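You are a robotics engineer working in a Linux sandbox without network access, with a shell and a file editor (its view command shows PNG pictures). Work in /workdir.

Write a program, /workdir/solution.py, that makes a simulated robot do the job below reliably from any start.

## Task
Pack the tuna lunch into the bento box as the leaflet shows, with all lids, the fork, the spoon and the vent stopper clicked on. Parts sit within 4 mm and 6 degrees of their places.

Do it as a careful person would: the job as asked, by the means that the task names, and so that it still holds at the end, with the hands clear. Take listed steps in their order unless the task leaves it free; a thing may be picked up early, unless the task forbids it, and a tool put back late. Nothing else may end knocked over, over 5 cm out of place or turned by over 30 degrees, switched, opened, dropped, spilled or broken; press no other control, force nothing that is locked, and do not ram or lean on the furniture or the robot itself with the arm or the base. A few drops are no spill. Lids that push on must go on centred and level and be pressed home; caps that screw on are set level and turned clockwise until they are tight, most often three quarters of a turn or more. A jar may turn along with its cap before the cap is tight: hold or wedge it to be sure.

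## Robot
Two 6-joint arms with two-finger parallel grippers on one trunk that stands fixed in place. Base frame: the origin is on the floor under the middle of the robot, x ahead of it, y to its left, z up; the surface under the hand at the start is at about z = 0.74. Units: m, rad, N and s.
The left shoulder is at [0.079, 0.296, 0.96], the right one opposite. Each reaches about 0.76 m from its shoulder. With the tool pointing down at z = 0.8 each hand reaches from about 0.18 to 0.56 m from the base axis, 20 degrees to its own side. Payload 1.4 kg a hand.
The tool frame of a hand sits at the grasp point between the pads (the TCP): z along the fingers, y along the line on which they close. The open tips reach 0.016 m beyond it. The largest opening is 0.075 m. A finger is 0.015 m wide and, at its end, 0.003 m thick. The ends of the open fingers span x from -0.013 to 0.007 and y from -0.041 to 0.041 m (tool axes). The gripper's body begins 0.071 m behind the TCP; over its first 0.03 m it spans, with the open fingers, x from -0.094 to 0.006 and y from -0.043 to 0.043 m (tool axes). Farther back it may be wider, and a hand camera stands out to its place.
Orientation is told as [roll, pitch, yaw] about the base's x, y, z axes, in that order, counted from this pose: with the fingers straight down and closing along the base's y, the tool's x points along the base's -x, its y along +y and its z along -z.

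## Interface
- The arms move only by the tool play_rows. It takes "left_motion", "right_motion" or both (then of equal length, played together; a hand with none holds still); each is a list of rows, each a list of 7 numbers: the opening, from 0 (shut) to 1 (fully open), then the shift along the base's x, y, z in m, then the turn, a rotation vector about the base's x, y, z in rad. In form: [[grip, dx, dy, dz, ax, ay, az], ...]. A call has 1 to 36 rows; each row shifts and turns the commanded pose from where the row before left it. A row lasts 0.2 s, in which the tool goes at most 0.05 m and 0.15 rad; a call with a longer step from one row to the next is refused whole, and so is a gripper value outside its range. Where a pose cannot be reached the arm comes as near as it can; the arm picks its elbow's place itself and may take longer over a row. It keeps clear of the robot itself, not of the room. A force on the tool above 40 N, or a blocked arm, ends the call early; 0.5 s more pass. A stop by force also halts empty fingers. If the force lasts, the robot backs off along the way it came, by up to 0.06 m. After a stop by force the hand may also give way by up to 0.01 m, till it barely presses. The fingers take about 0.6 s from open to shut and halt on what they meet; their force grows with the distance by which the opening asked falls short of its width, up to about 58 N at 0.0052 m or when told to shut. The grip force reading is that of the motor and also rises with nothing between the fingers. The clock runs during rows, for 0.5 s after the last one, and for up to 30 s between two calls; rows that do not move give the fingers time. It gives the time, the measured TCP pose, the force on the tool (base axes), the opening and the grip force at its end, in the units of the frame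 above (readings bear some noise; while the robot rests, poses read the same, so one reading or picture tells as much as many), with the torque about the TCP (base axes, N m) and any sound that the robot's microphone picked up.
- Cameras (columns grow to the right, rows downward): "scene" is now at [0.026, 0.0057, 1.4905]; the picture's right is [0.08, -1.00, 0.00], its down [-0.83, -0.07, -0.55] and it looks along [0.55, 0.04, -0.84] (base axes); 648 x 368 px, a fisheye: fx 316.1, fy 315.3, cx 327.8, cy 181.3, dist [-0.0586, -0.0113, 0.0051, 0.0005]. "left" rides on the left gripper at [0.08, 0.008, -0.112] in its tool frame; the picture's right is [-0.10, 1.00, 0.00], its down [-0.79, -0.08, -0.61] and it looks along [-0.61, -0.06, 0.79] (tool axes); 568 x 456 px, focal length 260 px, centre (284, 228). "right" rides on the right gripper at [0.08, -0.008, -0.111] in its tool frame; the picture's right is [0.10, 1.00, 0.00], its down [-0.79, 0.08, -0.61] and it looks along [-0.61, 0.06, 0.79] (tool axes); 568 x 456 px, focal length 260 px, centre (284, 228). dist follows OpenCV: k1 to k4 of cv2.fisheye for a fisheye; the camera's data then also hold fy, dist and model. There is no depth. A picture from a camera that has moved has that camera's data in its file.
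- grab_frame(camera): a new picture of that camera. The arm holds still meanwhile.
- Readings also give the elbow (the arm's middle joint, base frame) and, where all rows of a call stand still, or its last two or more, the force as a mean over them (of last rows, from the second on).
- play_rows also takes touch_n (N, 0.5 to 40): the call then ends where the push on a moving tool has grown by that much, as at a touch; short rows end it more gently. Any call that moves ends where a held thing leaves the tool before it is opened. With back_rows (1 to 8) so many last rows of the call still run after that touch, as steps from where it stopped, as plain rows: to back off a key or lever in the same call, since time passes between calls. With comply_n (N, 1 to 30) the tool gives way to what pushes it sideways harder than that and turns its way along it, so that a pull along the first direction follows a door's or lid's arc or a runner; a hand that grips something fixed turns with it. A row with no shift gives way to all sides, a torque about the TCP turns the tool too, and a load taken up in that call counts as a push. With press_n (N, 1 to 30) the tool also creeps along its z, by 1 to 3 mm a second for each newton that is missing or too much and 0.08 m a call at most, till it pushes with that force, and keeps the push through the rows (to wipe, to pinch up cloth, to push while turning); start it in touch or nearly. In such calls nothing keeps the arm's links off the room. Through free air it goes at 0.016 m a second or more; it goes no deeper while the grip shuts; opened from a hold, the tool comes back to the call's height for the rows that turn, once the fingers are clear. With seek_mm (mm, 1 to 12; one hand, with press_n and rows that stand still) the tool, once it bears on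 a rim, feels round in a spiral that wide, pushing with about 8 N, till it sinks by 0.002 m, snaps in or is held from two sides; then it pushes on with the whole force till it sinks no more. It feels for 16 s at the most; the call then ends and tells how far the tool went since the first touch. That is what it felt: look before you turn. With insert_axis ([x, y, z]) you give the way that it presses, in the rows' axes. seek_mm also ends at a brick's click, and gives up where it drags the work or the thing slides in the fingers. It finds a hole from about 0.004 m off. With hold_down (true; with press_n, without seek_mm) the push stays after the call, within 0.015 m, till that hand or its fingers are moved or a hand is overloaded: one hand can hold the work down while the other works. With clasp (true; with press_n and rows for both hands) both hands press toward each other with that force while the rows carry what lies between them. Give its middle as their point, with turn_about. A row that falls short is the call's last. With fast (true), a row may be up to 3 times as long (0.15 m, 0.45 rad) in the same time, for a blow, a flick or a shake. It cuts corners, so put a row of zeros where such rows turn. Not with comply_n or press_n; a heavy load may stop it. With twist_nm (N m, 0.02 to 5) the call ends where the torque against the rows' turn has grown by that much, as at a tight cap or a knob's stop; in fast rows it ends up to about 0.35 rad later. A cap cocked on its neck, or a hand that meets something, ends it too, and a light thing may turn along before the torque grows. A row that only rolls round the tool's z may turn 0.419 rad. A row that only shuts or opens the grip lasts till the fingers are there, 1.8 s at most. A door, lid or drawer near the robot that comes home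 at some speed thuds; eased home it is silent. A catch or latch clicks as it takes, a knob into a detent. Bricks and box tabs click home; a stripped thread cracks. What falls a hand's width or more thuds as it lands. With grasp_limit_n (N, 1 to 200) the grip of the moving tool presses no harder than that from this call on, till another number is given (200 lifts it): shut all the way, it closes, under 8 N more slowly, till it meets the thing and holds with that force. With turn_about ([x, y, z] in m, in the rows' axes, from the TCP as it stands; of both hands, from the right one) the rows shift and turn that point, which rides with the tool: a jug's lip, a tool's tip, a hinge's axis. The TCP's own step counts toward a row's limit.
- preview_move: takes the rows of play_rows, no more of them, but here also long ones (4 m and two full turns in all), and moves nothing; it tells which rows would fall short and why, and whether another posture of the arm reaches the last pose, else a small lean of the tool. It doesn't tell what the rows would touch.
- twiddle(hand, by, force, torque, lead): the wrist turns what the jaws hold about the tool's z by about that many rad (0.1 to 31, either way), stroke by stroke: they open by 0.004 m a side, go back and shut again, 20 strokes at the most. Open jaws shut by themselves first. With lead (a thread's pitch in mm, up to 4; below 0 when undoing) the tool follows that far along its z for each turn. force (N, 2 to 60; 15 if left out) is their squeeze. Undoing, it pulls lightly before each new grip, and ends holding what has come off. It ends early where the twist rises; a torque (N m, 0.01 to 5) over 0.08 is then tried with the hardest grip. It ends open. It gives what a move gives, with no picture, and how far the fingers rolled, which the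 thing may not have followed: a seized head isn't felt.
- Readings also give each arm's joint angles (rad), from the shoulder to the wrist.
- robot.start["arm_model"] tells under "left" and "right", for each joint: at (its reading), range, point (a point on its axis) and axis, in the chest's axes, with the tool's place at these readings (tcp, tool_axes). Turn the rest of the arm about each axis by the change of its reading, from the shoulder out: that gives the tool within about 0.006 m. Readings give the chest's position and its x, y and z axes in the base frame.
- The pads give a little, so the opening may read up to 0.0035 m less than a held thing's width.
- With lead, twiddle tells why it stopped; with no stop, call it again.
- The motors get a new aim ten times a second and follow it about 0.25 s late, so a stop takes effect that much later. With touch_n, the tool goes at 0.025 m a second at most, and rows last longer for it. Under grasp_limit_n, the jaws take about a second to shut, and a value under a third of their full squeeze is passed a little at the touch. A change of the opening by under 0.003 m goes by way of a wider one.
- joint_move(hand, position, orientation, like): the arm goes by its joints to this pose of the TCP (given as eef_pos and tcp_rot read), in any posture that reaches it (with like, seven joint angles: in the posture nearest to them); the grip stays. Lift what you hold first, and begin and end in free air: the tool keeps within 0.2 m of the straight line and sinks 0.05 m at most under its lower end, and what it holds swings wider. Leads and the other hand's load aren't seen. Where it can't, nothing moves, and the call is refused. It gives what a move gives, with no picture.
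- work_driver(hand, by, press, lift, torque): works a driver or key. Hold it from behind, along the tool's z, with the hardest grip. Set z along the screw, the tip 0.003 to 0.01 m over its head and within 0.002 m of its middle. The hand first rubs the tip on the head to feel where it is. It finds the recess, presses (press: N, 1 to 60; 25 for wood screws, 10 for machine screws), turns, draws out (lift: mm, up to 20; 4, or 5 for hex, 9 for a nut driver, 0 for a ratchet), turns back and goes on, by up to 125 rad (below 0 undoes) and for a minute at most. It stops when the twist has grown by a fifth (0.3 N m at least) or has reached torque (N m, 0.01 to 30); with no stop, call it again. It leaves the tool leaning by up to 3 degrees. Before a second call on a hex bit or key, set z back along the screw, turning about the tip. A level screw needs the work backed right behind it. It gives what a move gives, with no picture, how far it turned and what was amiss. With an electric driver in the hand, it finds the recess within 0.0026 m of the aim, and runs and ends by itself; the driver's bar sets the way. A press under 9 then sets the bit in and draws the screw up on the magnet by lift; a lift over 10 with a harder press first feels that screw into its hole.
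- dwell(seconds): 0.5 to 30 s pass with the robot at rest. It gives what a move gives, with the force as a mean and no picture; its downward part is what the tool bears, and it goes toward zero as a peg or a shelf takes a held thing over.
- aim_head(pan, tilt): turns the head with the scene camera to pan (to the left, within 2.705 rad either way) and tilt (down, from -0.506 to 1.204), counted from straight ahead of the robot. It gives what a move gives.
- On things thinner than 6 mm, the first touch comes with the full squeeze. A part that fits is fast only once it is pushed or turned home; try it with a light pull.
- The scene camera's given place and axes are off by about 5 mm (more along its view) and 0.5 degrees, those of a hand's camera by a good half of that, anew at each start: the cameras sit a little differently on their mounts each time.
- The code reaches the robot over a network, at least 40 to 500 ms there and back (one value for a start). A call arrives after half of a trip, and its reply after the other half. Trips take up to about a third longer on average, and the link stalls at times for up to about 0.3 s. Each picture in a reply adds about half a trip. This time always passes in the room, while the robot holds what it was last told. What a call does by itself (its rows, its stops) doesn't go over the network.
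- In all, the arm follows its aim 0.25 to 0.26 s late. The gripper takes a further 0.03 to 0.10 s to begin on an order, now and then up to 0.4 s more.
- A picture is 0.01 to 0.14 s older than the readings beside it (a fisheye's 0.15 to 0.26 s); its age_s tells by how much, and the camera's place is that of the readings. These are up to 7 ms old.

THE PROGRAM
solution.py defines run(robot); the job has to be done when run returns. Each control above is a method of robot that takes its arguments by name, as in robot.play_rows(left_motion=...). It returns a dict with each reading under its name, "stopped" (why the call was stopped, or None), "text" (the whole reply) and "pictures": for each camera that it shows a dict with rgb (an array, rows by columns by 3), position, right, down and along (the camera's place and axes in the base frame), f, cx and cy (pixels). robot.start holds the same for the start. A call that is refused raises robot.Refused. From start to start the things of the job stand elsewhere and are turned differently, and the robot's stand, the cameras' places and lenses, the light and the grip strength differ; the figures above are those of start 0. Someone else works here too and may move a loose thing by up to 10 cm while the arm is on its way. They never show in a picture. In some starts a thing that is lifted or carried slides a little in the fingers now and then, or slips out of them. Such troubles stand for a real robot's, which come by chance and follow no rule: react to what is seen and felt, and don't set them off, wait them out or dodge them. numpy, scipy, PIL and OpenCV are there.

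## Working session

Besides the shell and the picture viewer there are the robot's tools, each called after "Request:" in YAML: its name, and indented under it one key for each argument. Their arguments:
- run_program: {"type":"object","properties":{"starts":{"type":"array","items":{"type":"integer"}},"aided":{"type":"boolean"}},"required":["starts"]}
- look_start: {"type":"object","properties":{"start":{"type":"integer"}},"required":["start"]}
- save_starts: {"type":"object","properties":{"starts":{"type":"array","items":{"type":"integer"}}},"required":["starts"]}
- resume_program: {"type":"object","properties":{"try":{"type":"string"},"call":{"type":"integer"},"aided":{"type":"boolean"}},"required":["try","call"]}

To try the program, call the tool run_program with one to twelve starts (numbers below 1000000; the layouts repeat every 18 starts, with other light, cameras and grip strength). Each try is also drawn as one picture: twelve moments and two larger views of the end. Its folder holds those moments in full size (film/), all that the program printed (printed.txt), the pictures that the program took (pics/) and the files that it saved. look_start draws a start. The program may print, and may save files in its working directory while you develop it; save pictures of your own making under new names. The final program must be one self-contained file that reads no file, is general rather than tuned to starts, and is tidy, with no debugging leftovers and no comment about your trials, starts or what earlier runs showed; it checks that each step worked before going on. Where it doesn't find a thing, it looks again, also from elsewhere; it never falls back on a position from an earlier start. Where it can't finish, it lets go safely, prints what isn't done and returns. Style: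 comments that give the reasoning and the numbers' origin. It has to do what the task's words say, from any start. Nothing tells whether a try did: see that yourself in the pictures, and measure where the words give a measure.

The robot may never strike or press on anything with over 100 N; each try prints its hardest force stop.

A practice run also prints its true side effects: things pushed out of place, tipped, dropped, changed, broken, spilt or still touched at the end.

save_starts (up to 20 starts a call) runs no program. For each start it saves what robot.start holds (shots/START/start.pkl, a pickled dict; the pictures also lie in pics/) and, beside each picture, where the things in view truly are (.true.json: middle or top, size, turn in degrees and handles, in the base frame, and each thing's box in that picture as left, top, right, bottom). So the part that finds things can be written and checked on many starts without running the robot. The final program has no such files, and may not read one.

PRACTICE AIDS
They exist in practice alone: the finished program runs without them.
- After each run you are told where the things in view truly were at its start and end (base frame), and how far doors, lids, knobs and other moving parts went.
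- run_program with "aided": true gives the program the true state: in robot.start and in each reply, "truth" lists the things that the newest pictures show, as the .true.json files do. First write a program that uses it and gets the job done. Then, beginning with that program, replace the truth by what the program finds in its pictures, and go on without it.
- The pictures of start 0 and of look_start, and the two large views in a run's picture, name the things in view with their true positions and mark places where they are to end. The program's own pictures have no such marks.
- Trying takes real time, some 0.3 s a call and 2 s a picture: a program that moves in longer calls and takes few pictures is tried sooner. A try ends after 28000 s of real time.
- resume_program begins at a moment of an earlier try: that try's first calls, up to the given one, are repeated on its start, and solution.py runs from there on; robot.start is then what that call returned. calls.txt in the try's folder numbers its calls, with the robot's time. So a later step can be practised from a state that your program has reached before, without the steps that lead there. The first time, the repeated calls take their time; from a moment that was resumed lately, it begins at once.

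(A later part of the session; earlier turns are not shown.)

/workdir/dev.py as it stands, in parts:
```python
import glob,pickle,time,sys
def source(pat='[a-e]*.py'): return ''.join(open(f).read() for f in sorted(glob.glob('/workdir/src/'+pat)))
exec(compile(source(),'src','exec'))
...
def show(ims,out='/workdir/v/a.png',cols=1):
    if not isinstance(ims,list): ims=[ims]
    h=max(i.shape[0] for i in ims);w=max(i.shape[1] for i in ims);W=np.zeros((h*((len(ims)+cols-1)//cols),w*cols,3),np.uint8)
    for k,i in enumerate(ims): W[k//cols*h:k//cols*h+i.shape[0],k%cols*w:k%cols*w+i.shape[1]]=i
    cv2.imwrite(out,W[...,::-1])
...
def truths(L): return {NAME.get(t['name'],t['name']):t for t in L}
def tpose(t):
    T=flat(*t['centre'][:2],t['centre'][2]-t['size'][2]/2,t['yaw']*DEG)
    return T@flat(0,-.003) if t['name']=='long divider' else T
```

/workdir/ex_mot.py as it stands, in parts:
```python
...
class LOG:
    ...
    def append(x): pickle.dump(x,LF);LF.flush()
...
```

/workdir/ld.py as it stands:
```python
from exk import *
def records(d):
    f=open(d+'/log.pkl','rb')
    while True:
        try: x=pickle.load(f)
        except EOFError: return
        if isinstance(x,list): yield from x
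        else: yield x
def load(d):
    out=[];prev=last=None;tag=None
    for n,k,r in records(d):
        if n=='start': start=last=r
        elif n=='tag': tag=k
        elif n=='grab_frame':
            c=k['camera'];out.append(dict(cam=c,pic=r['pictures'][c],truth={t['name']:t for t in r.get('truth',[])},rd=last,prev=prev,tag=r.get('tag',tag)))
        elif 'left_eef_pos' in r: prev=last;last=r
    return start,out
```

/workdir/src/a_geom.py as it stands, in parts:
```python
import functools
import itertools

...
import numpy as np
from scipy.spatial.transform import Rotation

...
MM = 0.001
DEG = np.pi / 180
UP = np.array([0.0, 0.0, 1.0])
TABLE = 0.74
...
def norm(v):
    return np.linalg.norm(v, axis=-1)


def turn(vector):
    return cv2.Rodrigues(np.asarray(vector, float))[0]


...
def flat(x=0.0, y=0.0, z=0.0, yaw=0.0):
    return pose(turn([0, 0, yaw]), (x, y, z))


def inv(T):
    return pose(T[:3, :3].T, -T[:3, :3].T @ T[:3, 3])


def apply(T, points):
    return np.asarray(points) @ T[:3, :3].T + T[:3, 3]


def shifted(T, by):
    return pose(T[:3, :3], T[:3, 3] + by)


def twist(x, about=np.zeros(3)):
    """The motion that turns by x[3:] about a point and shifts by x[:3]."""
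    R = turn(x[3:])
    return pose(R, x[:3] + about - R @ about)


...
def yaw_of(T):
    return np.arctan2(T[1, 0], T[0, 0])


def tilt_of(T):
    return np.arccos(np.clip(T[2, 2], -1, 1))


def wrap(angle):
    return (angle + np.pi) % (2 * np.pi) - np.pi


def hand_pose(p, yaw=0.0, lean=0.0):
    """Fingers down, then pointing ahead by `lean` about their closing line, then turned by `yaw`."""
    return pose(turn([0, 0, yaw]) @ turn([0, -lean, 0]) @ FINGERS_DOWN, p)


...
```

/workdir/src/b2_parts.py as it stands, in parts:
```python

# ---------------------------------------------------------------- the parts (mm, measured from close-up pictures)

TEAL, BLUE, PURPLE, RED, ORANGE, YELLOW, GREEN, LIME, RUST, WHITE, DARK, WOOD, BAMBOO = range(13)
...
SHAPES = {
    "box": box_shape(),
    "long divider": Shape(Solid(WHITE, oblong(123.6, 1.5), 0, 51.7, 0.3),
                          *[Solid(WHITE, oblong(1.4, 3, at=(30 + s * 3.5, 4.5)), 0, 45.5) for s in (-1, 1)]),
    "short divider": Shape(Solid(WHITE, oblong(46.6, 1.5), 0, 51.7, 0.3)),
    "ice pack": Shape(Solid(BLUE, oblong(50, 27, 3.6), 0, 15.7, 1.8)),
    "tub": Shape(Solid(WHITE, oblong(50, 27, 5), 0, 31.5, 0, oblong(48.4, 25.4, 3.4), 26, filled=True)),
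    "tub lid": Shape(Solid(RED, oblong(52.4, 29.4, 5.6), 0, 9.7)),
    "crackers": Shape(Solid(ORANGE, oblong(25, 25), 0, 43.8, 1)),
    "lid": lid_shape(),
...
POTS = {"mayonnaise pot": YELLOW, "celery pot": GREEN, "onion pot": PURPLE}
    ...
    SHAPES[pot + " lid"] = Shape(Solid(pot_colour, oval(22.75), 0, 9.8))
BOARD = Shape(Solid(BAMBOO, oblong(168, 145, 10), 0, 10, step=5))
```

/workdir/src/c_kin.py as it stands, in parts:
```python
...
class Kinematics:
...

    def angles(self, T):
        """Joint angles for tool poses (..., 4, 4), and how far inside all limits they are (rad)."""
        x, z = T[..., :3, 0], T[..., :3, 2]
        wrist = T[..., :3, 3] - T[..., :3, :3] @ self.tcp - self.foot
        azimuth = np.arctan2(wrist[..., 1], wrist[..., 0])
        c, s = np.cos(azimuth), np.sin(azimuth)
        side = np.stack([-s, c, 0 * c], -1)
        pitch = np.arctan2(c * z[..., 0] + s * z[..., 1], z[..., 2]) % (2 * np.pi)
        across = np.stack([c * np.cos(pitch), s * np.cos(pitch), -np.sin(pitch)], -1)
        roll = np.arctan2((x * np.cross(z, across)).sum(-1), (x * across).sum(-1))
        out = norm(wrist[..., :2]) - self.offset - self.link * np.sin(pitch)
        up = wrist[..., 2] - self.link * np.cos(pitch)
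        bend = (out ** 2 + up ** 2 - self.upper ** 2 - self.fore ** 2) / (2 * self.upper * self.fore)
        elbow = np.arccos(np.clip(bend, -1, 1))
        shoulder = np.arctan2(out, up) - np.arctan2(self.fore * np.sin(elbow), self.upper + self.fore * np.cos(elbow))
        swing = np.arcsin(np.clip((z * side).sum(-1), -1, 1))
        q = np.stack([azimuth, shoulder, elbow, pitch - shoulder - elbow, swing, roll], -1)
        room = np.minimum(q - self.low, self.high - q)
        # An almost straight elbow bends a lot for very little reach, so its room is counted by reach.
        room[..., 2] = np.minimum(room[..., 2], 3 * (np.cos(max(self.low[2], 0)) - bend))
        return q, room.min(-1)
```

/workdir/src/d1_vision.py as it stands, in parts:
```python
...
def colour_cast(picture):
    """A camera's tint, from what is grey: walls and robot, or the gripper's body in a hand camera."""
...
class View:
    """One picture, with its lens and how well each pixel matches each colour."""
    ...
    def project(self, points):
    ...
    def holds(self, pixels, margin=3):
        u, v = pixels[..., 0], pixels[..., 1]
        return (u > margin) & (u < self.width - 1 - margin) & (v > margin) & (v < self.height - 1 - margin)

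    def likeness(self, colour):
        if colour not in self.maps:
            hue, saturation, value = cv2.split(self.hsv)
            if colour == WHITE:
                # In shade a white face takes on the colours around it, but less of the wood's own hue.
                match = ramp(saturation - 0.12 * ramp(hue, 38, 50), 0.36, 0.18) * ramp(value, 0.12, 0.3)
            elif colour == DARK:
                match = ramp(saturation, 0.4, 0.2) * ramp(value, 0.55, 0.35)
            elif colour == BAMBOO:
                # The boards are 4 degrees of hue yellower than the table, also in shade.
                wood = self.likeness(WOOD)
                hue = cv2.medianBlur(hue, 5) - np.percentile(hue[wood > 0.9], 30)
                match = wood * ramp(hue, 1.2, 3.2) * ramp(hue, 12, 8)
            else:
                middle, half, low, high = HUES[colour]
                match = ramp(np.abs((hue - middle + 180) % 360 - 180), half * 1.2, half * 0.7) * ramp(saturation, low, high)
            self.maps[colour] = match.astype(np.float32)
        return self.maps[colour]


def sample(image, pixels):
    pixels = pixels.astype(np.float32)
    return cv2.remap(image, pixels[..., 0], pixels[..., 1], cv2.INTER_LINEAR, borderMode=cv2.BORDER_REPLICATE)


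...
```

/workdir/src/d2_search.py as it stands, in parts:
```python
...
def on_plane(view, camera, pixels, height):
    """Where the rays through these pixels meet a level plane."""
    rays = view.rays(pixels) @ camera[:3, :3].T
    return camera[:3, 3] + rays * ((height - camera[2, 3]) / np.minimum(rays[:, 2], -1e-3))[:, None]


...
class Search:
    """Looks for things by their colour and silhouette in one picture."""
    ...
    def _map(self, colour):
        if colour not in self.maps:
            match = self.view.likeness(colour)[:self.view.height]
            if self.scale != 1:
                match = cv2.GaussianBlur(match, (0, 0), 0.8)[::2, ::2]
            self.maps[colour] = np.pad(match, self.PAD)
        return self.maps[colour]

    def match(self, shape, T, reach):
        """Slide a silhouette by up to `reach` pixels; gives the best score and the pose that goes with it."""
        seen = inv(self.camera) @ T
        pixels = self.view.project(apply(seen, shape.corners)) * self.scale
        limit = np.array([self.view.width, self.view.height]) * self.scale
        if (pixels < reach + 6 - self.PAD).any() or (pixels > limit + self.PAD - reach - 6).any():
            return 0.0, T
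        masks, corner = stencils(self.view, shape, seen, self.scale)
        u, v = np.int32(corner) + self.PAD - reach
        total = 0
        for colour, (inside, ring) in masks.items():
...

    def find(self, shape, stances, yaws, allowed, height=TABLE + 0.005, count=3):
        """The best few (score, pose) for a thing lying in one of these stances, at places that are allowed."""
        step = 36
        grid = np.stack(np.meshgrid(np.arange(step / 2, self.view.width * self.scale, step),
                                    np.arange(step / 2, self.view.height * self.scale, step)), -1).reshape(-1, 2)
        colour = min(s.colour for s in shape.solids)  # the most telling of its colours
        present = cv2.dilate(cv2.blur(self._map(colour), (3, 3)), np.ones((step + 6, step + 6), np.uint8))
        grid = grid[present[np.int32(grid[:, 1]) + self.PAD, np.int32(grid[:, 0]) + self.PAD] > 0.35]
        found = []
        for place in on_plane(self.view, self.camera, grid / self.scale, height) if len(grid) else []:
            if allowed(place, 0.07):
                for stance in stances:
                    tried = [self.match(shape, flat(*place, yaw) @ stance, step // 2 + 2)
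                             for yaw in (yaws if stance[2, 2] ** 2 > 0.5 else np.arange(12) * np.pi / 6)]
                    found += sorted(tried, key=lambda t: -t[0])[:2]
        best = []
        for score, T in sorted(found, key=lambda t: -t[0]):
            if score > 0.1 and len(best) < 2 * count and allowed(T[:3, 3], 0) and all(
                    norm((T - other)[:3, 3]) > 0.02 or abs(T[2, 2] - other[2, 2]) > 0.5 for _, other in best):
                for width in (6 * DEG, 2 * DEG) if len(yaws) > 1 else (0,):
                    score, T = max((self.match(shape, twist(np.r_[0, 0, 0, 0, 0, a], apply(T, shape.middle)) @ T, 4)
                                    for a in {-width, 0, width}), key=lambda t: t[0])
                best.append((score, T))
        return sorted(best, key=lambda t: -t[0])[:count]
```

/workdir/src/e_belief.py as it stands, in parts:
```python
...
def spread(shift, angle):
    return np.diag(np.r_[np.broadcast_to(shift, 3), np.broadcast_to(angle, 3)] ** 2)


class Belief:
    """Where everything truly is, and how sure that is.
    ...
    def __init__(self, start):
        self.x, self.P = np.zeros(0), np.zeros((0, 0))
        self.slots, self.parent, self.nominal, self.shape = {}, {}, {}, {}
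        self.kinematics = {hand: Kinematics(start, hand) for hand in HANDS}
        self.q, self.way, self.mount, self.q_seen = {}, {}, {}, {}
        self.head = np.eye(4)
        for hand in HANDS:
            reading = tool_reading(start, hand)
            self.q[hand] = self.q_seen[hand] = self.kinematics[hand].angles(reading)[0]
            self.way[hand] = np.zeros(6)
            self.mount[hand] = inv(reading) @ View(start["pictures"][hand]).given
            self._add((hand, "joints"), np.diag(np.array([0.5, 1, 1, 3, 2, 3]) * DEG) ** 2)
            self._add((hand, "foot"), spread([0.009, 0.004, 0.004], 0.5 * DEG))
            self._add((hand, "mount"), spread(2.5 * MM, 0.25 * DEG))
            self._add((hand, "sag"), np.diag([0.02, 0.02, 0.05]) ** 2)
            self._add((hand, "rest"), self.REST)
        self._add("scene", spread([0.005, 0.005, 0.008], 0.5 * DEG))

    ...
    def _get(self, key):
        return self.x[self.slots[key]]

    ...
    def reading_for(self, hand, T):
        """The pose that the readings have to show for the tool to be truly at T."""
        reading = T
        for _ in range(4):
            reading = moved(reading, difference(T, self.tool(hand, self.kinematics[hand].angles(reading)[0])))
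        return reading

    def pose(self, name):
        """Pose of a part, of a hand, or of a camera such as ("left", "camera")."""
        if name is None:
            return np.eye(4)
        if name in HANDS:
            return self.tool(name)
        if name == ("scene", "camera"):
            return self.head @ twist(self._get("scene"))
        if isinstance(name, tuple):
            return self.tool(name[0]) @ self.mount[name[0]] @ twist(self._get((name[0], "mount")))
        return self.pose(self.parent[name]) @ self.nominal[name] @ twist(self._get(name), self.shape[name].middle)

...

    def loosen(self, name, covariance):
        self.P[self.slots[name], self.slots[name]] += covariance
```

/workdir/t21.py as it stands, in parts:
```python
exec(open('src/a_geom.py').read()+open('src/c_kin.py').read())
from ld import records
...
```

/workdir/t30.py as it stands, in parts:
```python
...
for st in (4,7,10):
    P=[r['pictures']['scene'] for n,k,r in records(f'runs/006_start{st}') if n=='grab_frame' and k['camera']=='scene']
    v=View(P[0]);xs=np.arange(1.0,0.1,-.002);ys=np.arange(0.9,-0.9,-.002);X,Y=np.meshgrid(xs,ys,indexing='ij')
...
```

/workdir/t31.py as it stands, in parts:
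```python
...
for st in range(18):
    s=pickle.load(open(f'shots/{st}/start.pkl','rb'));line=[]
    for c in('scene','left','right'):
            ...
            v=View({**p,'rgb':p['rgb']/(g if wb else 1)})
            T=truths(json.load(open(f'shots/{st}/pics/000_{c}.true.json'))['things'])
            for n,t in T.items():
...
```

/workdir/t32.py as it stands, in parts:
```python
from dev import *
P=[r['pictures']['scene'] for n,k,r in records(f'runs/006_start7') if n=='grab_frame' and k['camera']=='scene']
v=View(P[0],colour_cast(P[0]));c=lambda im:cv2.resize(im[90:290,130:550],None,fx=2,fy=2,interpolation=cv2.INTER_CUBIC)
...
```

```bash
cd /workdir; export OMP_NUM_THREADS=1 OPENBLAS_NUM_THREADS=1; python - <<'EOF'
s=open('src/b2_parts.py').read()
s=s[:s.index('BOARD = Shape')]
s+='''
# Where each part goes, in the leaflet's order: on which part and at what pose (mm); how many equal
# ways round it fits; how high above its seat it first meets its guides; whether it clicks.
Seat = collections.namedtuple("Seat", "base pose turns entry clicks")
ROUND = 24  # round things are tried every 15 degrees


def seat(base, x, y, z, turns, entry, clicks=False, yaw=0.0):
    return Seat(base, flat(x * MM, y * MM, z * MM, yaw), turns, entry * MM, clicks)


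SEATS = {"long divider": seat("box", 0, -12, 3, 1, 46),
         "short divider": seat("box", 30, 37.3, 3, 2, 46, yaw=np.pi / 2),
         "ice pack": seat("box", -48, 37, 3, 2, 22.5),
         "tub": seat("box", -48, 37, 19, 2, 6.5),
         "tub lid": seat("tub", 0, 0, 24, 2, 8, True),
         **{pot: seat("box", x, -49, 3, ROUND, 10) for pot, x in zip(POTS, (-78, 0, 78))},
         **{pot + " lid": seat(pot, 0, 0, 32, ROUND, 8, True) for pot in POTS},
         "crackers": seat("box", 78, 37, 3, 4, 10),
         "lid": seat("box", 0, 0, 54, 1, 8, True),
         "spoon": seat("lid", 0, 55, 15, 1, 7.5, True),
         "fork": seat("lid", 0, -55, 15, 1, 7.5, True),
         "stopper": seat("lid", 100, 0, 6, ROUND, 5, True)}
DIVIDERS = ("long divider", "short divider")


def turns_of(name):
    return SEATS[name].turns if name in SEATS else 1


def stance(name, pitch=0.0, roll=0.0):
    """A part tipped over by these angles, with its middle over the origin and its lowest point at zero."""
    R = turn([0, pitch, 0]) @ turn([roll, 0, 0])
    middle = R @ (SHAPES[name].middle * [0, 0, 1])
    return pose(R, (-middle[0], -middle[1], -(SHAPES[name].corners @ R[2]).min()))


def stances(name):
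    """The ways in which a part may be found lying; the proper one comes first."""
    if name in POTS:
        return [stance(name), stance(name, np.pi / 2)]
    if name == "stopper":
        return [stance(name), stance(name, np.pi / 2), stance(name, np.pi)]
    return [stance(name)]
'''
open('src/b2_parts.py','w').write(s)
s=open('src/a_geom.py').read()
s=s.replace("import functools\n","import collections\nimport functools\n").replace("from scipy.spatial.transform","from scipy.spatial import ConvexHull\nfrom scipy.spatial.transform")
open('src/a_geom.py','w').write(s)
s=open('src/c_kin.py').read()
s=s.replace('''    def angles(self, T):
        """Joint angles for tool poses (..., 4, 4), and how far inside all limits they are (rad)."""''','''    def angles(self, T, offsets=0.0):
        """Joint angles (less offsets) for tool poses (..., 4, 4), and how far inside all limits they are."""''').replace("swing, roll], -1)\n","swing, roll], -1) - offsets\n")
open('src/c_kin.py','w').write(s)
s=open('src/d1_vision.py').read()
s=s.replace("hue = cv2.medianBlur(hue, 5) - np.percentile(hue[wood > 0.9], 30)","hue = cv2.medianBlur(hue, 5) - np.clip(np.percentile(np.r_[hue[wood > 0.9], 30], 20), 28, 30.5)")
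open('src/d1_vision.py','w').write(s)
s=open('src/e_belief.py').read()
s=s.replace('''    def pose(self, name):''','''    def reach(self, hand, tools):
        """Joint readings for many true tool poses, and their room to the limits; good to about a degree."""
        arm = self.kinematics[hand]
        return arm.angles(inv(twist(self._get((hand, "foot")), arm.foot)) @ tools, self._get((hand, "joints")))

    def pose(self, name):''')
s=s.replace('''    def loosen(self, name, covariance):''','''    def forget(self, name):
        self.parent.pop(name, None)

    def loosen(self, name, covariance):''')
s=s.replace('spread([0.009, 0.004, 0.004], 0.5 * DEG)','spread(3 * MM, 0.5 * DEG)')
open('src/e_belief.py','w').write(s)
s=open('src/d2_search.py').read()
s=s[:s.index('    def find(self')]
s=s.replace('''            self.maps[colour] = np.pad(match, self.PAD)
        return self.maps[colour]
''','''            self.maps[colour] = np.pad(match, self.PAD)
        return self.maps[colour]

    def erase(self, shape, T):
        """Take a thing that is accounted for out of the picture, so that nothing else is matched to it."""
        for colour in {s.colour for s in shape.solids} | {WHITE, RUST}:  # blurred borders look white or rusty
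            for solid in shape.solids:
                points = apply(inv(self.camera) @ T, solid.corners)
                if (points[:, 2] > 0.03).all() and (solid.colour == colour or shape is not SHAPES["box"]):
                    hull = cv2.convexHull(np.int32(np.round(self.view.project(points) * self.scale + self.PAD)))
                    cv2.fillConvexPoly(self._map(colour), hull, 0)
                    cv2.polylines(self._map(colour), [hull], True, 0, 3)
''')
s+='''    def find(self, name, ways, avoid=(), height=TABLE + 0.005):
        """The best (score, pose) for a part that lies in one of these ways, within the arms' reach."""
        shape, step = SHAPES[name], 40
        grid = np.stack(np.meshgrid(np.arange(step / 2, self.view.width * self.scale, step),
                                    np.arange(step / 2, self.view.height * self.scale, step)), -1).reshape(-1, 2)
        colour = min(s.colour for s in shape.solids)  # the most telling of its colours
        present = cv2.dilate(cv2.blur(self._map(colour), (3, 3)), np.ones((step + 6, step + 6), np.uint8))
        grid = grid[present[np.int32(grid[:, 1]) + self.PAD, np.int32(grid[:, 0]) + self.PAD] > 0.3]
        found = []
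        for place in on_plane(self.view, self.camera, grid / self.scale, height) if len(grid) else []:
            for way in ways if within_reach(place, 0.07) else []:
                turns = 1 if abs(way[2, 2]) < 0.5 else 2 if name in ("box", "lid", "long divider") else turns_of(name)
                found += [self.match(shape, flat(*place, yaw * np.pi / 12) @ way, step // 2 + 1)
                          for yaw in range(24 // turns)]
        best = []
        for score, T in sorted(found, key=lambda t: -t[0]):
            if score > 0.1 and len(best) < 4 and self._plausible(name, T, avoid):
                for width in np.array([6, 2]) * DEG:
                    score, T = max((self.match(shape, twist(np.r_[0, 0, 0, 0, 0, a], apply(T, shape.middle)) @ T, 4)
                                    for a in (0, -width, width)), key=lambda t: t[0])
                best.append((score, T))
        return max(best, key=lambda t: t[0], default=(0.0, None))

    def _plausible(self, name, T, avoid):
        """Within reach, not rejected before, and not a drawing: the leaflet has neither wood nor box near it."""
        pixel = self.view.project(apply(inv(self.camera), T[:3, 3])) * self.scale
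        (u, v), half = np.int32(pixel) + self.PAD, int(8 + 500 * SHAPES[name].radius)
        wood = self._map(WOOD)[max(v - half, 0):v + half, max(u - half, 0):u + half].mean()
        return (within_reach(T[:3, 3]) and (wood > 0.15 or T[0, 3] < 0.55)
                and all(norm(T[:2, 3] - place[:2]) > 0.025 for place in avoid))


def within_reach(point, margin=0.0):
    return point[0] > 0.15 - margin and norm([point[0] - 0.079, abs(point[1]) - 0.296]) < 0.74 + margin


class Ground:
    """A map of the table top: where a board (10 mm thick) lies on it, and where it was seen to be bare."""

    CELL, CORNER, SIZE = 0.003, np.array([0.1, -0.8]), (250, 560)

    def __init__(self):
        self.board, self.bare = np.zeros(self.SIZE, bool), np.zeros(self.SIZE, bool)
        cells = np.moveaxis(np.indices(self.SIZE), 0, -1)
        self.points = np.dstack([cells * self.CELL + self.CORNER, np.full(self.SIZE, TABLE + 0.007)])

    def update(self, view, camera):
        seen = apply(inv(camera), self.points)
        pixels = view.project(seen)
        wood = cv2.erode(view.likeness(WOOD), np.ones((3, 3), np.uint8))
        shown = view.holds(pixels) & (seen[..., 2] > 0.03) & (sample(wood, pixels) > 0.7)
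        shown &= norm(seen) < (2.0 if view.fisheye else 0.28)
        self.board[shown] = sample(view.likeness(BAMBOO), pixels)[shown] > 0.5
        # The rack's stands are of the board's own wood; they show only by their sharp shading.
        light = np.log(cv2.GaussianBlur(view.hsv[..., 2], (0, 0), 0.8) + 0.02)
        rough = cv2.morphologyEx(light, cv2.MORPH_GRADIENT, np.ones((3, 3), np.uint8))
        self.bare[shown] = sample(rough, pixels)[shown] < 0.2

    def height(self, points):
        i, j = np.clip(np.round((points[..., :2] - self.CORNER) / self.CELL).astype(int), 0, np.array(self.SIZE) - 1).T
        return TABLE + 0.01 * self.board[i, j].T

    def free_spots(self, things):
        """For each cell, the radius of the bare and level patch around it."""
        bare = np.uint8(self.bare)
        for shape, T in things:
            cells = (apply(T, shape.corners)[:, 1::-1] - self.CORNER[::-1]) / self.CELL
            cv2.fillConvexPoly(bare, cv2.convexHull(np.int32(np.round(cells))), 0)
        board = cv2.medianBlur(np.uint8(self.board), 7)
        bare[cv2.morphologyEx(board, cv2.MORPH_GRADIENT, np.ones((3, 3), np.uint8)) > 0] = 0
        return cv2.distanceTransform(bare, cv2.DIST_L2, 5) * self.CELL
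'''
open('src/d2_search.py','w').write(s)
EOF
cat > t33.py <<'EOF'
from dev import *
import json
def scenes():
    for st in (4,7,10):
        R=[r for n,k,r in records(f'runs/006_start{st}') if n=='grab_frame' and k['camera']=='scene'];yield 'p%d'%st,R[0]['pictures']['scene'],truths(R[0]['truth'])
    for st in map(int,sys.argv[1:]):
        s=pickle.load(open(f'shots/{st}/start.pkl','rb'));yield st,s['pictures']['scene'],truths(json.load(open(f'shots/{st}/pics/000_scene.true.json'))['things'])
ORDER=['box','lid','ice pack','tub lid','crackers',*[p+' lid' for p in POTS],*POTS,'spoon','fork','long divider','tub','short divider','stopper']
ims=[]
for st,p,T in scenes():
    v=View(p,colour_cast(p));S=Search(v,v.given);line=[];t0=time.time();th=[]
    for n in ORDER:
        sc,P=S.find(n,stances(n)[:1 if n=='stopper' else 2]);k=2 if n in('box','lid','long divider') else turns_of(n)
        if P is None: line.append(n+' none');continue
        if sc>.3: S.erase(SHAPES[n],P);th.append((SHAPES[n],P))
        if n in T:
            e=norm(apply(P,SHAPES[n].middle)[:2]-T[n]['centre'][:2])*1000;dy=wrap((yaw_of(P)-T[n]['yaw']*DEG)*k)/k/DEG
            line.append('%s %.2f%s%s%s'%(n[:3]+('L' if n.endswith(' lid') else ''),sc,' E%.0f'%e if e>15 else '',' y%.0f'%dy if k<24 and abs(dy)>5 else '',' lying' if P[2,2]<.5 else ''))
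        else: line.append(n[:7]+'? %.2f(%.2f,%.2f)'%(sc,*P[:2,3]))
    print(st,'%.1fs'%(time.time()-t0),' | '.join(line))
    G=Ground();G.update(v,v.given);ims.append(np.uint8(np.dstack([G.board*120,G.bare*80,np.clip(G.free_spots(th)*4000,0,255)]))[::-1,::-1])
show(ims[:6],cols=2)
EOF
python t33.py 3 15 11
```

```text
p4 4.9s box 0.94 | lid 0.69 | ice 0.86 | tubL 0.86 | cra 0.63 y8 | mayL 0.87 | celL 0.82 | oniL 0.78 | may 0.77 | cel 0.55 E21 | oni 0.60 E17 | spo 0.82 | for 0.59 | lon 0.78 | tub 0.64 | sho 0.72 | stopper? 0.47(0.58,0.42)
p7 5.9s box 0.94 | lid 0.54 | ice 0.84 | tubL 0.87 | cra 0.55 | mayL 0.85 | celL 0.72 | oniL 0.70 | may 0.50 | cel 0.44 | oni 0.58 lying | spo 0.80 | for 0.51 | lon 0.80 | tub 0.56 | sho 0.58 | stopper? 0.44(0.53,0.26)
p10 4.7s box 0.93 | lid 0.62 | ice 0.88 | tubL 0.84 | cra 0.59 | mayL 0.86 | celL 0.82 | oniL 0.76 | may 0.49 | cel 0.85 lying | oni 0.62 lying | spo 0.85 | for 0.62 | lon 0.79 | tub 0.67 | sho 0.68 | stopper none
3 4.0s box 0.95 | lid 0.76 | ice 0.53 E328 y-21 | tubL 0.85 | crackers none | mayL 0.70 | celL 0.78 | oniL 0.83 | may 0.59 | cel 0.64 | oni 0.72 | spo 0.82 | for 0.80 | lon 0.84 | tub 0.66 | sho 0.78 | stopper none
15 4.6s box 0.93 | lid 0.56 | ice 0.85 | tubL 0.82 | cra 0.62 | mayL 0.68 | celL 0.80 | oniL 0.69 | may 0.63 | cel 0.50 | oni 0.57 lying | spo 0.86 | for 0.79 | lon 0.83 | tub 0.53 | sho 0.69 | stopper? 0.45(0.55,0.23)
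11 4.1s box 0.70 | lid 0.24 E677 y37 | ice 0.85 y9 | tubL 0.87 | cra 0.56 E18 | mayL 0.82 | celL 0.83 E16 | oniL 0.66 | may 0.58 | cel 0.65 | oni 0.54 | spo 0.65 E149 | for 0.65 E154 | lon 0.74 | tub 0.71 | sho 0.47 E582 y18 | stopper none
```

View /workdir/v/a.png

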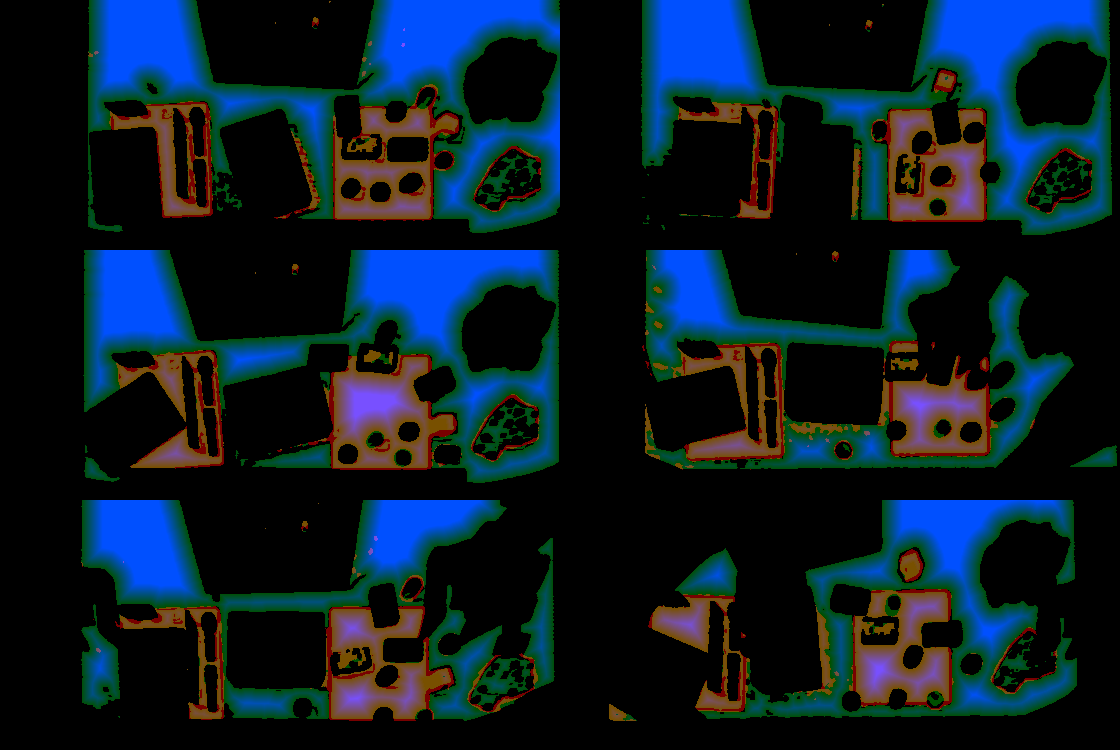

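```bash
cd /workdir; export OMP_NUM_THREADS=1 OPENBLAS_NUM_THREADS=1; cat > src/f_grasp.py <<'EOF'


# ---------------------------------------------------------------- the gripper's bulk, and the ways to hold each part

WIDEST = 75 * MM
# A finger, in mm of the tool frame: z, how far it flares toward -x there, and its thickness.
FINGER = ((16, -6, 3.1), (0, -18, 5.6), (-20, -36, 10.9), (-35, -62, 17), (-42, -94, 20), (-60, -94, 20))
# Body, motor, camera bracket and camera as ranges of x, y and z.
BULK = (((-94, 6), (-43, 43), (-101, -57)), ((-74, -14), (-30, 30), (-200, -101)),
        ((-14, 70), (-16, 16), (-135, -105)), ((64, 92), (-21, 21), (-130, -96)))


class Gripper:
    """Convex pieces that enclose the gripper at an opening given in mm."""

    def __init__(self, gap):
        pieces = [[(x, side * (gap / 2 + y), z) for z, flare, thick in pair for x in (5.3, flare) for y in (0, thick)]
                  for side in (-1, 1) for pair in itertools.pairwise(FINGER)]
        pieces = np.array(pieces + [list(itertools.product(*ranges)) for ranges in BULK]) * MM
        self.planes = np.float32([np.unique(np.round(ConvexHull(p).equations, 6), axis=0)[:6] for p in pieces])
        self.corners = np.unique(pieces.reshape(-1, 3), axis=0)
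        self.hull = self.corners[ConvexHull(self.corners).vertices]
        shares = np.linspace(0, 1, 5)[:, None]
        self.points = np.unique(np.vstack([p[i] + shares * (p[i ^ bit] - p[i]) for p in pieces
                                           for i in range(8) for bit in (1, 2, 4)]).round(5), axis=0)

    def distance(self, points):
        """About how far points, given in the tool frame, lie from the gripper."""
        planes = self.planes.reshape(-1, 4)
        outside = np.float32(points) @ planes[:, :3].T + planes[:, 3]
        return outside.reshape(*outside.shape[:-1], -1, 6).max(-1).min(-1)

    def clearance(self, tool, things):
        """The least distance to any of these (shape, pose), counted up to 20 mm."""
        least, middle = 0.02, apply(tool, [0, 0, -0.07])
        for shape, T in things:
            if norm(apply(T, shape.middle) - middle) < shape.radius + 0.16:
                points = apply(inv(tool) @ T, shape.edges[:, :3])
                points = points[(points[:, 2] < 0.03) & (np.abs(points[:, 1]) < 0.075) & (np.abs(points[:, 0]) < 0.11)]
                least = min(least, self.distance(points).min(initial=1))
                points = apply(inv(T) @ tool, self.points)
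                points = points[((points > shape.low - 0.01) & (points < shape.high + 0.01)).all(1)]
                least = min(least, shape.distance(points).min() if len(points) else 1)
        return least


@functools.lru_cache(maxsize=64)
def _gripper(gap):
    return Gripper(gap)


def gripper(gap):
    return _gripper(round(min(gap, WIDEST) / MM))


def robot_clearance(points):
    """Distance from the robot's platform (its front at x = 0.167, its top at z = 0.89) and the arms' feet."""
    x, y, z = np.moveaxis(points, -1, 0)
    platform = np.maximum(np.maximum(x - 0.167, z - 0.893), np.abs(y) - 0.41)
    return np.minimum(platform, np.maximum(np.hypot(x - 0.079, np.abs(y) - 0.296) - 0.05, z - 1.0))


# For each part: its width between the fingers; places along it to take it by; heights of the
# fingertips above its bottom, the firmest first (all in mm); and the squeeze in N.
Hold = collections.namedtuple("Hold", "width places tips force")
HOLDS = {"long divider": Hold(3, (0, -35, 55, -70, 85, -105, 110), (28, 37), 50),
         "short divider": Hold(3, (0, -20, 20, -36, 36), (28, 38), 50),
         "ice pack": Hold(54, (0, -12, 12), (4, 7.5), 30),
         "tub": Hold(54, (0, -12, 12), (12, 19), 25),
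         "tub lid": Hold(58.8, (0, -12, 12), (2, 3.5), 40),
         **{pot: Hold(39.4, (0,), (19, 25), 25) for pot in POTS},
         **{pot + " lid": Hold(45.5, (0,), (2, 3.5), 40) for pot in POTS},
         "crackers": Hold(50, (0,), (22, 30), 20),
         "lid": Hold(13.6, (0, -15, 15), (15, 22), 50),
         "spoon": Hold(12, (-21, -12, -30), (0, 1.5), 45),
         "fork": Hold(12, (-21, -12, -30), (0, 1.5), 45),
         "stopper": Hold(15.6, (0,), (7, 9), 35)}
PAD = np.array([0, 0, 12 * MM])  # the middle of the fingertips' pads


def grasps(name):
    """Tool poses in the part's frame, closing along its y, and what speaks against each of them.

    Of grasps that the part's symmetry turns into each other only one is listed.
    """
    hold, poses, costs = HOLDS[name], [], []
    fingers = gripper(hold.width * MM + 2 * MM)
    tips = fingers.corners[fingers.corners[:, 2] >= 0]
    leans = range(-30, 91, 15) if name in DIVIDERS else range(-30, 71, 10)
    for yaw in (0, np.pi) if turns_of(name) == 1 or name in DIVIDERS else (0,):
        for place, (k, tip), lean in itertools.product(hold.places, enumerate(hold.tips), leans):
            T = hand_pose((place * MM, 0, 0), yaw, lean * DEG) @ flat(*-PAD)
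            T = shifted(T, UP * (tip * MM - apply(T, tips)[:, 2].min()))
            if fingers.clearance(T, [(SHAPES[name], np.eye(4))]) > 0.2 * MM:
                poses.append(T)
                costs.append(0.3 * k + abs(place - hold.places[0]) / (150 if name in DIVIDERS else 50)
                             + 0.6 * (lean * DEG) ** 2 + 0.1 * abs(lean * DEG))
    if len(stances(name)) > 1:
        # To be stood up again, a thing that has fallen over is taken across its axis from any side.
        for lean, back in itertools.product([*range(-180, -30, 10), *range(80, 180, 10)], (0, 2.5 * MM)):
            poses.append(hand_pose((0, 0, (hold.tips[0] + 3.5) * MM), 0, lean * DEG) @ flat(*-PAD - UP * back))
            costs.append(0.8 + 100 * back)
    return np.array(poses), np.array(costs)


@functools.lru_cache(maxsize=2)
def shared_holds(name):
    """For each two grasps of a divider, 0 if both hands fit on it at once and infinity if not."""
    poses, hand = grasps(name)[0], gripper(20 * MM)
    points = hand.points[hand.points[:, 1] >= 0]  # both hands are symmetric about the plate
    gaps = np.array([hand.distance(points @ (inv(T) @ poses)[:, :3, :3].transpose(0, 2, 1)
                                   + (inv(T) @ poses)[:, None, :3, 3]).min(1) for T in poses])
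    gaps = np.minimum(gaps, gaps.T)
    return np.float32(np.where(gaps > 0.015, np.clip(1 - gaps / 0.05, 0, 1), np.inf))
EOF
cat > src/g_plan.py <<'EOF'


# ---------------------------------------------------------------- planning the way of one part to its seat

FROM, SEAT, PUT_DOWN, HAND_OVER = range(4)
Leg = collections.namedtuple("Leg", "hand grasp kind pose opening")


class Route:
    """Finds the best grasps to take a part to its seat.

    One hand often can't do it alone, as the wrist's roll and the reach are limited. The part is
    then put down on a bare spot and taken anew; dividers, which can't stand, change hands in the
    air. Reach is worked out for all stops at once, collisions only for ways that look best.
    """

    STOPOVER = 1.6  # the cost of one more grasp; a lean of 45 degrees costs about 0.45

    def __init__(self, belief, ground, name, shunned=()):
        self.belief, self.ground, self.name, self.shunned = belief, ground, name, shunned
        self.shape, self.width, self.seat = SHAPES[name], HOLDS[name].width * MM, SEATS[name]
        self.things = [(SHAPES[n], belief.pose(n)) for n in belief.parent if n != name]
        self.now = belief.pose(name)
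        self.holder = belief.parent[name] if belief.parent[name] in HANDS else None
        self.grasps, self.doubts = grasps(name)
        if self.holder:
            self.grasps = np.r_[self.grasps, [inv(self.now) @ belief.pose(self.holder)]]
            self.doubts = np.r_[self.doubts, 0]
        self.spins = [flat(yaw=2 * np.pi * k / self.seat.turns) for k in range(self.seat.turns)]

    def find(self):
        """The legs of the best way: from the pick (unless it is held) to the seat. None if there is none."""
        goal = self.belief.pose(self.seat.base) @ self.seat.pose
        stops = [(FROM, [(self.now @ spin, 0.0) for spin in self.spins]), (SEAT, [(goal @ s, 0.0) for s in self.spins])]
        cost, legs = self._best(stops)
        if cost > self.STOPOVER + 0.6:
            stops += self._stopovers()
            cost, legs = self._best(stops)
        if legs is None and not self.holder:
            stops[0] = (FROM, self._askew())
            cost, legs = self._best(stops)
        self.cost = cost
        return legs

    def _askew(self):
        """At the edge of the reach the fingers may come in turned; the part falls into line as they shut."""
        about = apply(self.now, self.shape.middle)
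        axis = self.now[:3, 0 if self.name in DIVIDERS else 2]
        return [(twist(np.r_[0, 0, 0, axis * angle * DEG], about) @ self.now @ spin, abs(angle) / 10)
                for angle in range(-30, 31, 5) for spin in self.spins]

    def _stopovers(self):
        yaws, name = np.arange(24) * np.pi / 12, self.name
        if name in DIVIDERS:
            return [(HAND_OVER, [(flat(x, y, TABLE + 0.16, yaw), 0.0)])
                    for x in (0.3, 0.38, 0.46) for y in (-0.08, 0.0, 0.08) for yaw in yaws]
        if name == "lid":  # it is too large for the table, but lies well across the box's rim
            box = self.belief.pose("box")
            return [(PUT_DOWN, [(box @ flat(0, 0, SHAPES["box"].high[2], yaw), 0.2 * abs(np.cos(yaw)))])
                    for yaw in yaws if abs(np.sin(yaw)) > 0.4]
        ways = [[(stance(name), 0.0)]]
        if tilt_of(self.now) > 50 * DEG and len(stances(name)) > 1:
            # Let go with a small lean, it falls upright. Only the stopper may be laid on its side.
            lean = (12 if name == "stopper" else 25) * DEG
            ways[0] += [(stance(name, s * lean * k / 2), 0.3 * k) for s in (-1, 1) for k in (1, 2)]
            if name == "stopper":
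                ways += [[(stance(name, np.pi / 2 + a * DEG), abs(a) / 20) for a in (-10, 0, 10)]] * 24
        free, stops = self.ground.free_spots(self.things), []
        outline = self.shape.solids[0].edges[::3, :3] if len(self.shape.solids) == 1 else self.shape.corners
        for spot in self._spots(free):
            for k, way in enumerate(ways):
                for yaw in yaws[:24 // self.seat.turns] if k == 0 else yaws[k - 1:k]:
                    T = flat(*spot, yaw)
                    room = self.ground.at(free, apply(T, np.vstack([outline, outline / 2]))).min()
                    if room > 0.005:
                        spins = self.spins if k == 0 else [flat(), pose(turn([np.pi, 0, 0]) @ turn([0, 0, 0]))][:1]
                        stops.append((PUT_DOWN, [(T @ spin @ lie, cost + 0.5 * np.exp(-room / 0.012))
                                                 for spin in spins for lie, cost in way]))
        return stops

    def _spots(self, free):
        """The roomiest point of each 45 mm square, nearest first to where the part has to pass."""
        spots, size = [], 15
        for i, j in itertools.product(range(30, 150, size), range(130, 470, size)):
            cell = np.unravel_index(np.argmax(np.minimum(free[i:i + size, j:j + size], 0.08)), (size, size))
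            if free[i + cell[0], j + cell[1]] > self.width / 2 + 0.005:
                spot = self.ground.points[i + cell[0], j + cell[1]]
                spots.append(np.r_[spot[:2], self.ground.height(spot)])
        side = 0.0 if self.name not in ("spoon", "fork", "stopper") else 0.2
        return sorted(spots, key=lambda p: norm((p[:2] - [0.3, side]) * [0.7, 1]))[:8 if self.name == "stopper" else 30]

    def _reach_costs(self, hand, poses, kinds):
        """Costs (grasps x poses) from the joints' room and the tilt, infinite where it plainly can't be done."""
        tools = poses[None] @ self.grasps[:, None]
        costs = np.full(tools.shape[:2], np.inf, np.float32)
        k = np.nonzero(tools[..., 2, 2] < 0.1)
        for lift in (0.0, 1.0):
            raised = tools[k]
            raised[:, 2, 3] += lift * np.array([0.03, self.seat.entry + 0.015, 0.02, 0.0])[kinds[k[1]]]
            room = self.belief.reach(hand, raised)[1]
            costs[k] = np.where(room > 0.03, np.maximum(0.7 * np.exp(-room / 0.1), costs[k] if lift else 0), np.inf)
            k = tuple(index[room > 0.03] for index in k)
        tools = tools[k]
        hull = gripper(self.width + 0.008).hull @ tools[:, :3, :3].transpose(0, 2, 1) + tools[:, None, :3, 3]
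        near = robot_clearance(hull).min(1)
        costs[k] += np.where((hull[..., 2].min(1) > TABLE - 0.003) & (near > 0.004),
                             np.clip(1 - near / 0.03, 0, 1) + 0.3 * np.abs(tools[:, 2, 1]), np.inf)
        for other, tool, cost in self.shunned:  # tries that went wrong
            if other == hand:
                costs[k] += cost * (np.abs(tools - tool)[:, :3, :3].max((1, 2)) < 0.45) * (
                    norm((tools - tool)[:, :3, 3]) < 0.03)
        return costs

    def _collision_cost(self, hand, grasp, T, kind):
        """What the surroundings add to a stop's cost, and how wide the fingers may open there."""
        tool = T @ self.grasps[grasp]
        if kind == HAND_OVER:
            return 0.0, self.width + 0.017
        reading = self.belief.reading_for(hand, tool)
        hull = gripper(self.width + 0.008).points
        if self.belief.kinematics[hand].angles(reading)[1] < 0.02 or robot_clearance(apply(reading, hull)).min() < 0.002:
            return np.inf, 0
        itself = [(self.shape, self.now if kind == FROM else T)]
        # A divider may be let go when it is half way down its slots.
        lifts = (0, 0.012, 0.024) if kind == SEAT and self.name in DIVIDERS else (0,)
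        best = np.inf, 0
        for lift, margin in itertools.product(lifts, (2.5 * MM, 1.5 * MM) if kind == SEAT else (9 * MM, 6 * MM, 4 * MM)):
            opening, raised = min(self.width + 2 * margin, WIDEST), shifted(tool, UP * lift)
            hand_shape = gripper(opening)
            corners = apply(raised, hand_shape.corners)
            above = corners[:, 2] - self.ground.height(corners)
            tips = hand_shape.corners[:, 2] > 0.01
            if kind != SEAT:
                # Where the part itself lies, the map may not know the height.
                above = np.minimum(above, corners[:, 2] - apply(T, self.shape.corners)[:, 2].min() + 0.002 + tips * 0.002)
            gap = min(hand_shape.clearance(raised, self.things), (above + tips * 0.006).min(), above.min() * 8 + 0.004)
            own = hand_shape.clearance(tool, itself) if kind == FROM else margin
            if gap > 0.5 * MM and own > 1.5 * MM:
                cost = np.clip(1 - gap / 0.008, 0, 1) ** 2 + 40 * lift + np.clip(
                    1 - min(own, margin) / (2.5 * MM if kind == SEAT else 8 * MM), 0, 1)
                best = min(best, (cost, opening))
                if gap > 0.005:
                    break
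        return best

    def _best(self, stops):
        kinds = np.array([kind for kind, _ in stops])
        first = np.cumsum([0] + [len(variants) for _, variants in stops])
        poses = np.array([T for _, variants in stops for T, _ in variants])
        extra = np.float32([cost for _, variants in stops for _, cost in variants])
        costs = np.array([self._reach_costs(hand, poses, np.repeat(kinds, np.diff(first))) for hand in HANDS])
        costs += extra + np.float32(self.doubts)[:, None] / 2
        if self.holder:
            costs[:, :, :first[1]] = np.inf
            costs[1 - HANDS.index(self.holder), -1] = np.inf
        best = np.minimum.reduceat(costs, first[:-1], axis=2)
        pairs, openings = self._pairs() if HAND_OVER in kinds else None, {}
        for _ in range(600):
            cost, path = self._cheapest(best, kinds, pairs)
            if path is None:
                break
            path = [(h, g, n, first[n] + np.argmin(costs[h, g, first[n]:first[n + 1]])) for h, g, n in path]
            if all(step in openings for step in path):
                return cost, [Leg(HANDS[h], self.grasps[g], kinds[n], poses[m], openings[h, g, n, m])
                              for h, g, n, m in path]
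            for h, g, n, m in set(path) - set(openings):
                more, openings[h, g, n, m] = self._collision_cost(HANDS[h], g, poses[m], kinds[n])
                costs[h, g, m] += more
                best[h, g, n] = costs[h, g, first[n]:first[n + 1]].min()
        return np.inf, None

    def _pairs(self):
        pairs = shared_holds(self.name)
        if not self.holder:
            return pairs
        like = np.argmin(norm((self.grasps[:-1] - self.grasps[-1])[:, :3].reshape(-1, 12) * ([1, 1, 1, 15] * 3)))
        pairs = np.pad(pairs, (0, 1), constant_values=np.inf)
        pairs[-1, :-1] = pairs[like, :-1]
        return pairs

    def _cheapest(self, best, kinds, pairs):
        """Shortest path over (hand, grasp, stop). values[k]: the cost to finish with k more grasps."""
        values, onward = [best[:, :, SEAT]], []
        for _ in range(3 if len(kinds) > 2 else 0):
            taken = best[:, :-1 if self.holder else None, 2:] + values[-1][:, :-1 if self.holder else None, None]
            if pairs is None:
                rest = np.broadcast_to(taken.min((0, 1)), best[:, :, 2:].shape)
            else:
                rest = np.array([(pairs[:, live, None] + taken[1 - h, live]).min(1, initial=np.inf) for h in (0, 1)
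                                 for live in [np.flatnonzero(np.isfinite(taken[1 - h]).any(1))]])
            onward.append((taken, best[:, :, 2:] + rest + self.STOPOVER))
            values.append(onward[-1][1].min(2))
        begin = best[:, :, FROM].copy()
        if self.holder:
            begin[HANDS.index(self.holder), -1] = 0
        totals = np.array(values) + begin
        if np.isinf(totals.min()):
            return np.inf, None
        level, h, g = np.unravel_index(np.argmin(totals), totals.shape)
        path = [] if self.holder else [(h, g, FROM)]
        for taken, given in onward[:level][::-1]:
            n = np.argmin(given[h, g])
            path.append((h, g, n + 2))
            if pairs is None:
                h, g = np.unravel_index(np.argmin(taken[:, :, n]), taken.shape[:2])
            else:
                h, g = 1 - h, np.argmin(pairs[g, :taken.shape[1]] + taken[1 - h, :, n])
            path.append((h, g, n + 2))
        return totals.min(), path + [(h, g, SEAT)]
EOF
python - <<'EOF'
s=open('src/d2_search.py').read()
a=s.index('    def height(self, points)');b=s.index('    def free_spots')
s=s[:a]+'''    def at(self, layer, points):
        cells = np.clip(np.round((points[..., :2] - self.CORNER) / self.CELL).astype(int), 0, np.array(self.SIZE) - 1)
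        return layer[cells[..., 0], cells[..., 1]]

    def height(self, points):
        return TABLE + 0.01 * self.at(self.board, points)

'''+s[b:]
open('src/d2_search.py','w').write(s)
s=open('src/g_plan.py').read()
s=s.replace("spins = self.spins if k == 0 else [flat(), pose(turn([np.pi, 0, 0]) @ turn([0, 0, 0]))][:1]","spins = self.spins if k == 0 else self.spins[:1]")
open('src/g_plan.py','w').write(s)
s=open('dev.py').read().replace("pat='[a-e]*.py'","pat='[a-y]*.py'");open('dev.py','w').write(s)
EOF
cat > t34.py <<'EOF'
from dev import *
import json
ST={0:(.54,.62),1:(.31,.29),4:(.585,.435),5:(.55,.43),12:(.64,.62),13:(.55,.39),16:(.52,.30),17:(.25,.40)}
for st in map(int,sys.argv[1:]):
    s=pickle.load(open(f'shots/{st}/start.pkl','rb'));B=Belief(s);T={}
    for c in('scene','left','right'): T.update(truths(json.load(open(f'shots/{st}/pics/000_{c}.true.json'))['things']))
    for n,t in T.items():
        P=tpose(t)
        if t['tilt']>45: P=flat(*t['centre'][:2],.74,1)@stance(n,np.pi/2)
        B.put(n,SHAPES[n],P,spread(.001,.01))
    if st in ST: B.put('stopper',SHAPES['stopper'],flat(*ST[st],.74)@stance('stopper',np.pi*(st==5)),spread(.001,.01))
    G=Ground();G.bare[:]=(G.points[...,0]>max(.19,T['long divider']['centre'][0]-.2))&(G.points[...,0]<.58)&(G.points[...,1]<T['long divider']['centre'][1]-.08);line=[];t0=time.time()
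    for n in SEATS:
        if n in B.parent:
            R=Route(B,G,n);L=R.find();sn=n[:3]+('L' if n.endswith(' lid') else '')
            if L is None: line.append(sn+' NONE')
            else: line.append('%s %.1f '%(sn,R.cost)+'>'.join('%s%.0f'%(l.hand[0].upper() if l.kind!=HAND_OVER else l.hand[0],np.arccos(-l.grasp[2,2])/DEG*-np.sign(l.grasp[2,0])) for l in L[::2]))
        B.put(n,SHAPES[n],SEATS[n].pose,spread(.001,.01),SEATS[n].base)
    print(st,'%.0fs'%(time.time()-t0),' | '.join(line))
EOF
python t34.py 0 3 8 2
```

```text
Traceback (most recent call last):
  File "/workdir/t34.py", line 15, in <module>
    R=Route(B,G,n);L=R.find();sn=n[:3]+('L' if n.endswith(' lid') else '')
                     ~~~~~~^^
  File "src", line 1102, in find
  File "src", line 1234, in _best
  File "src", line 1203, in _collision_cost
  File "src", line 993, in clearance
  File "src", line 984, in distance
ValueError: cannot reshape array of size 0 into shape (0,newaxis,6)
```

```bash
cd /workdir; export OMP_NUM_THREADS=1 OPENBLAS_NUM_THREADS=1; sed -i 's/outside.reshape(\*outside.shape\[:-1\], -1, 6)/outside.reshape(*outside.shape[:-1], len(self.planes), 6)/' src/f_grasp.py; python t34.py 0 3 8 2
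```

```text
0 7s lon 0.3 L-15 | sho 0.2 L15 | ice NONE | tub 2.5 R-0>L-10 | tubL 1.9 R-0>L-20 | may 1.5 L10 | cel 0.1 L10 | oni 0.1 L10 | mayL 0.9 L-0 | celL 0.2 L10 | oniL 0.1 L-0 | cra 1.7 R10>L-0 | lid 1.9 L-0>L-0 | spo 0.3 L-10 | for 0.4 L-20 | sto 0.8 L30
3 5s lon 0.1 L15 | sho 0.1 L15 | ice 3.0 R30>L-0 | tub 0.3 R30 | tubL 0.4 R30 | may 0.1 R20 | cel 0.0 R10 | oni 0.0 R10 | mayL 0.1 L-0 | celL 0.1 R-0 | oniL 0.1 R-0 | cra 0.1 R10 | lid 0.3 L-0 | spo 0.3 L10 | for 0.3 L-0
8 15s lon 3.8 L45>r45 | sho 0.1 L15 | ice 1.4 R10 | tub 0.2 R20 | tubL 0.3 R20 | may 1.0 R30 | cel 0.2 R20 | oni 0.0 L10 | mayL 0.5 R30 | celL 0.3 R20 | oniL 0.1 L-0 | cra 0.4 R30 | lid 2.0 L-0>R20 | spo 2.3 L-0>R10 | for 2.4 L-0>L-0
2 18s lon 0.1 L15 | sho NONE | ice 6.1 R50>L-0 | tub 2.1 R-0>L30 | tubL 0.4 L30 | may 1.7 R-0>L10 | cel 0.9 R40 | oni 0.0 L10 | mayL 1.0 R40 | celL 0.1 L-0 | oniL 0.2 R20 | cra 0.8 R40 | lid 0.4 L20 | spo 0.7 L40 | for 0.3 L-0
```

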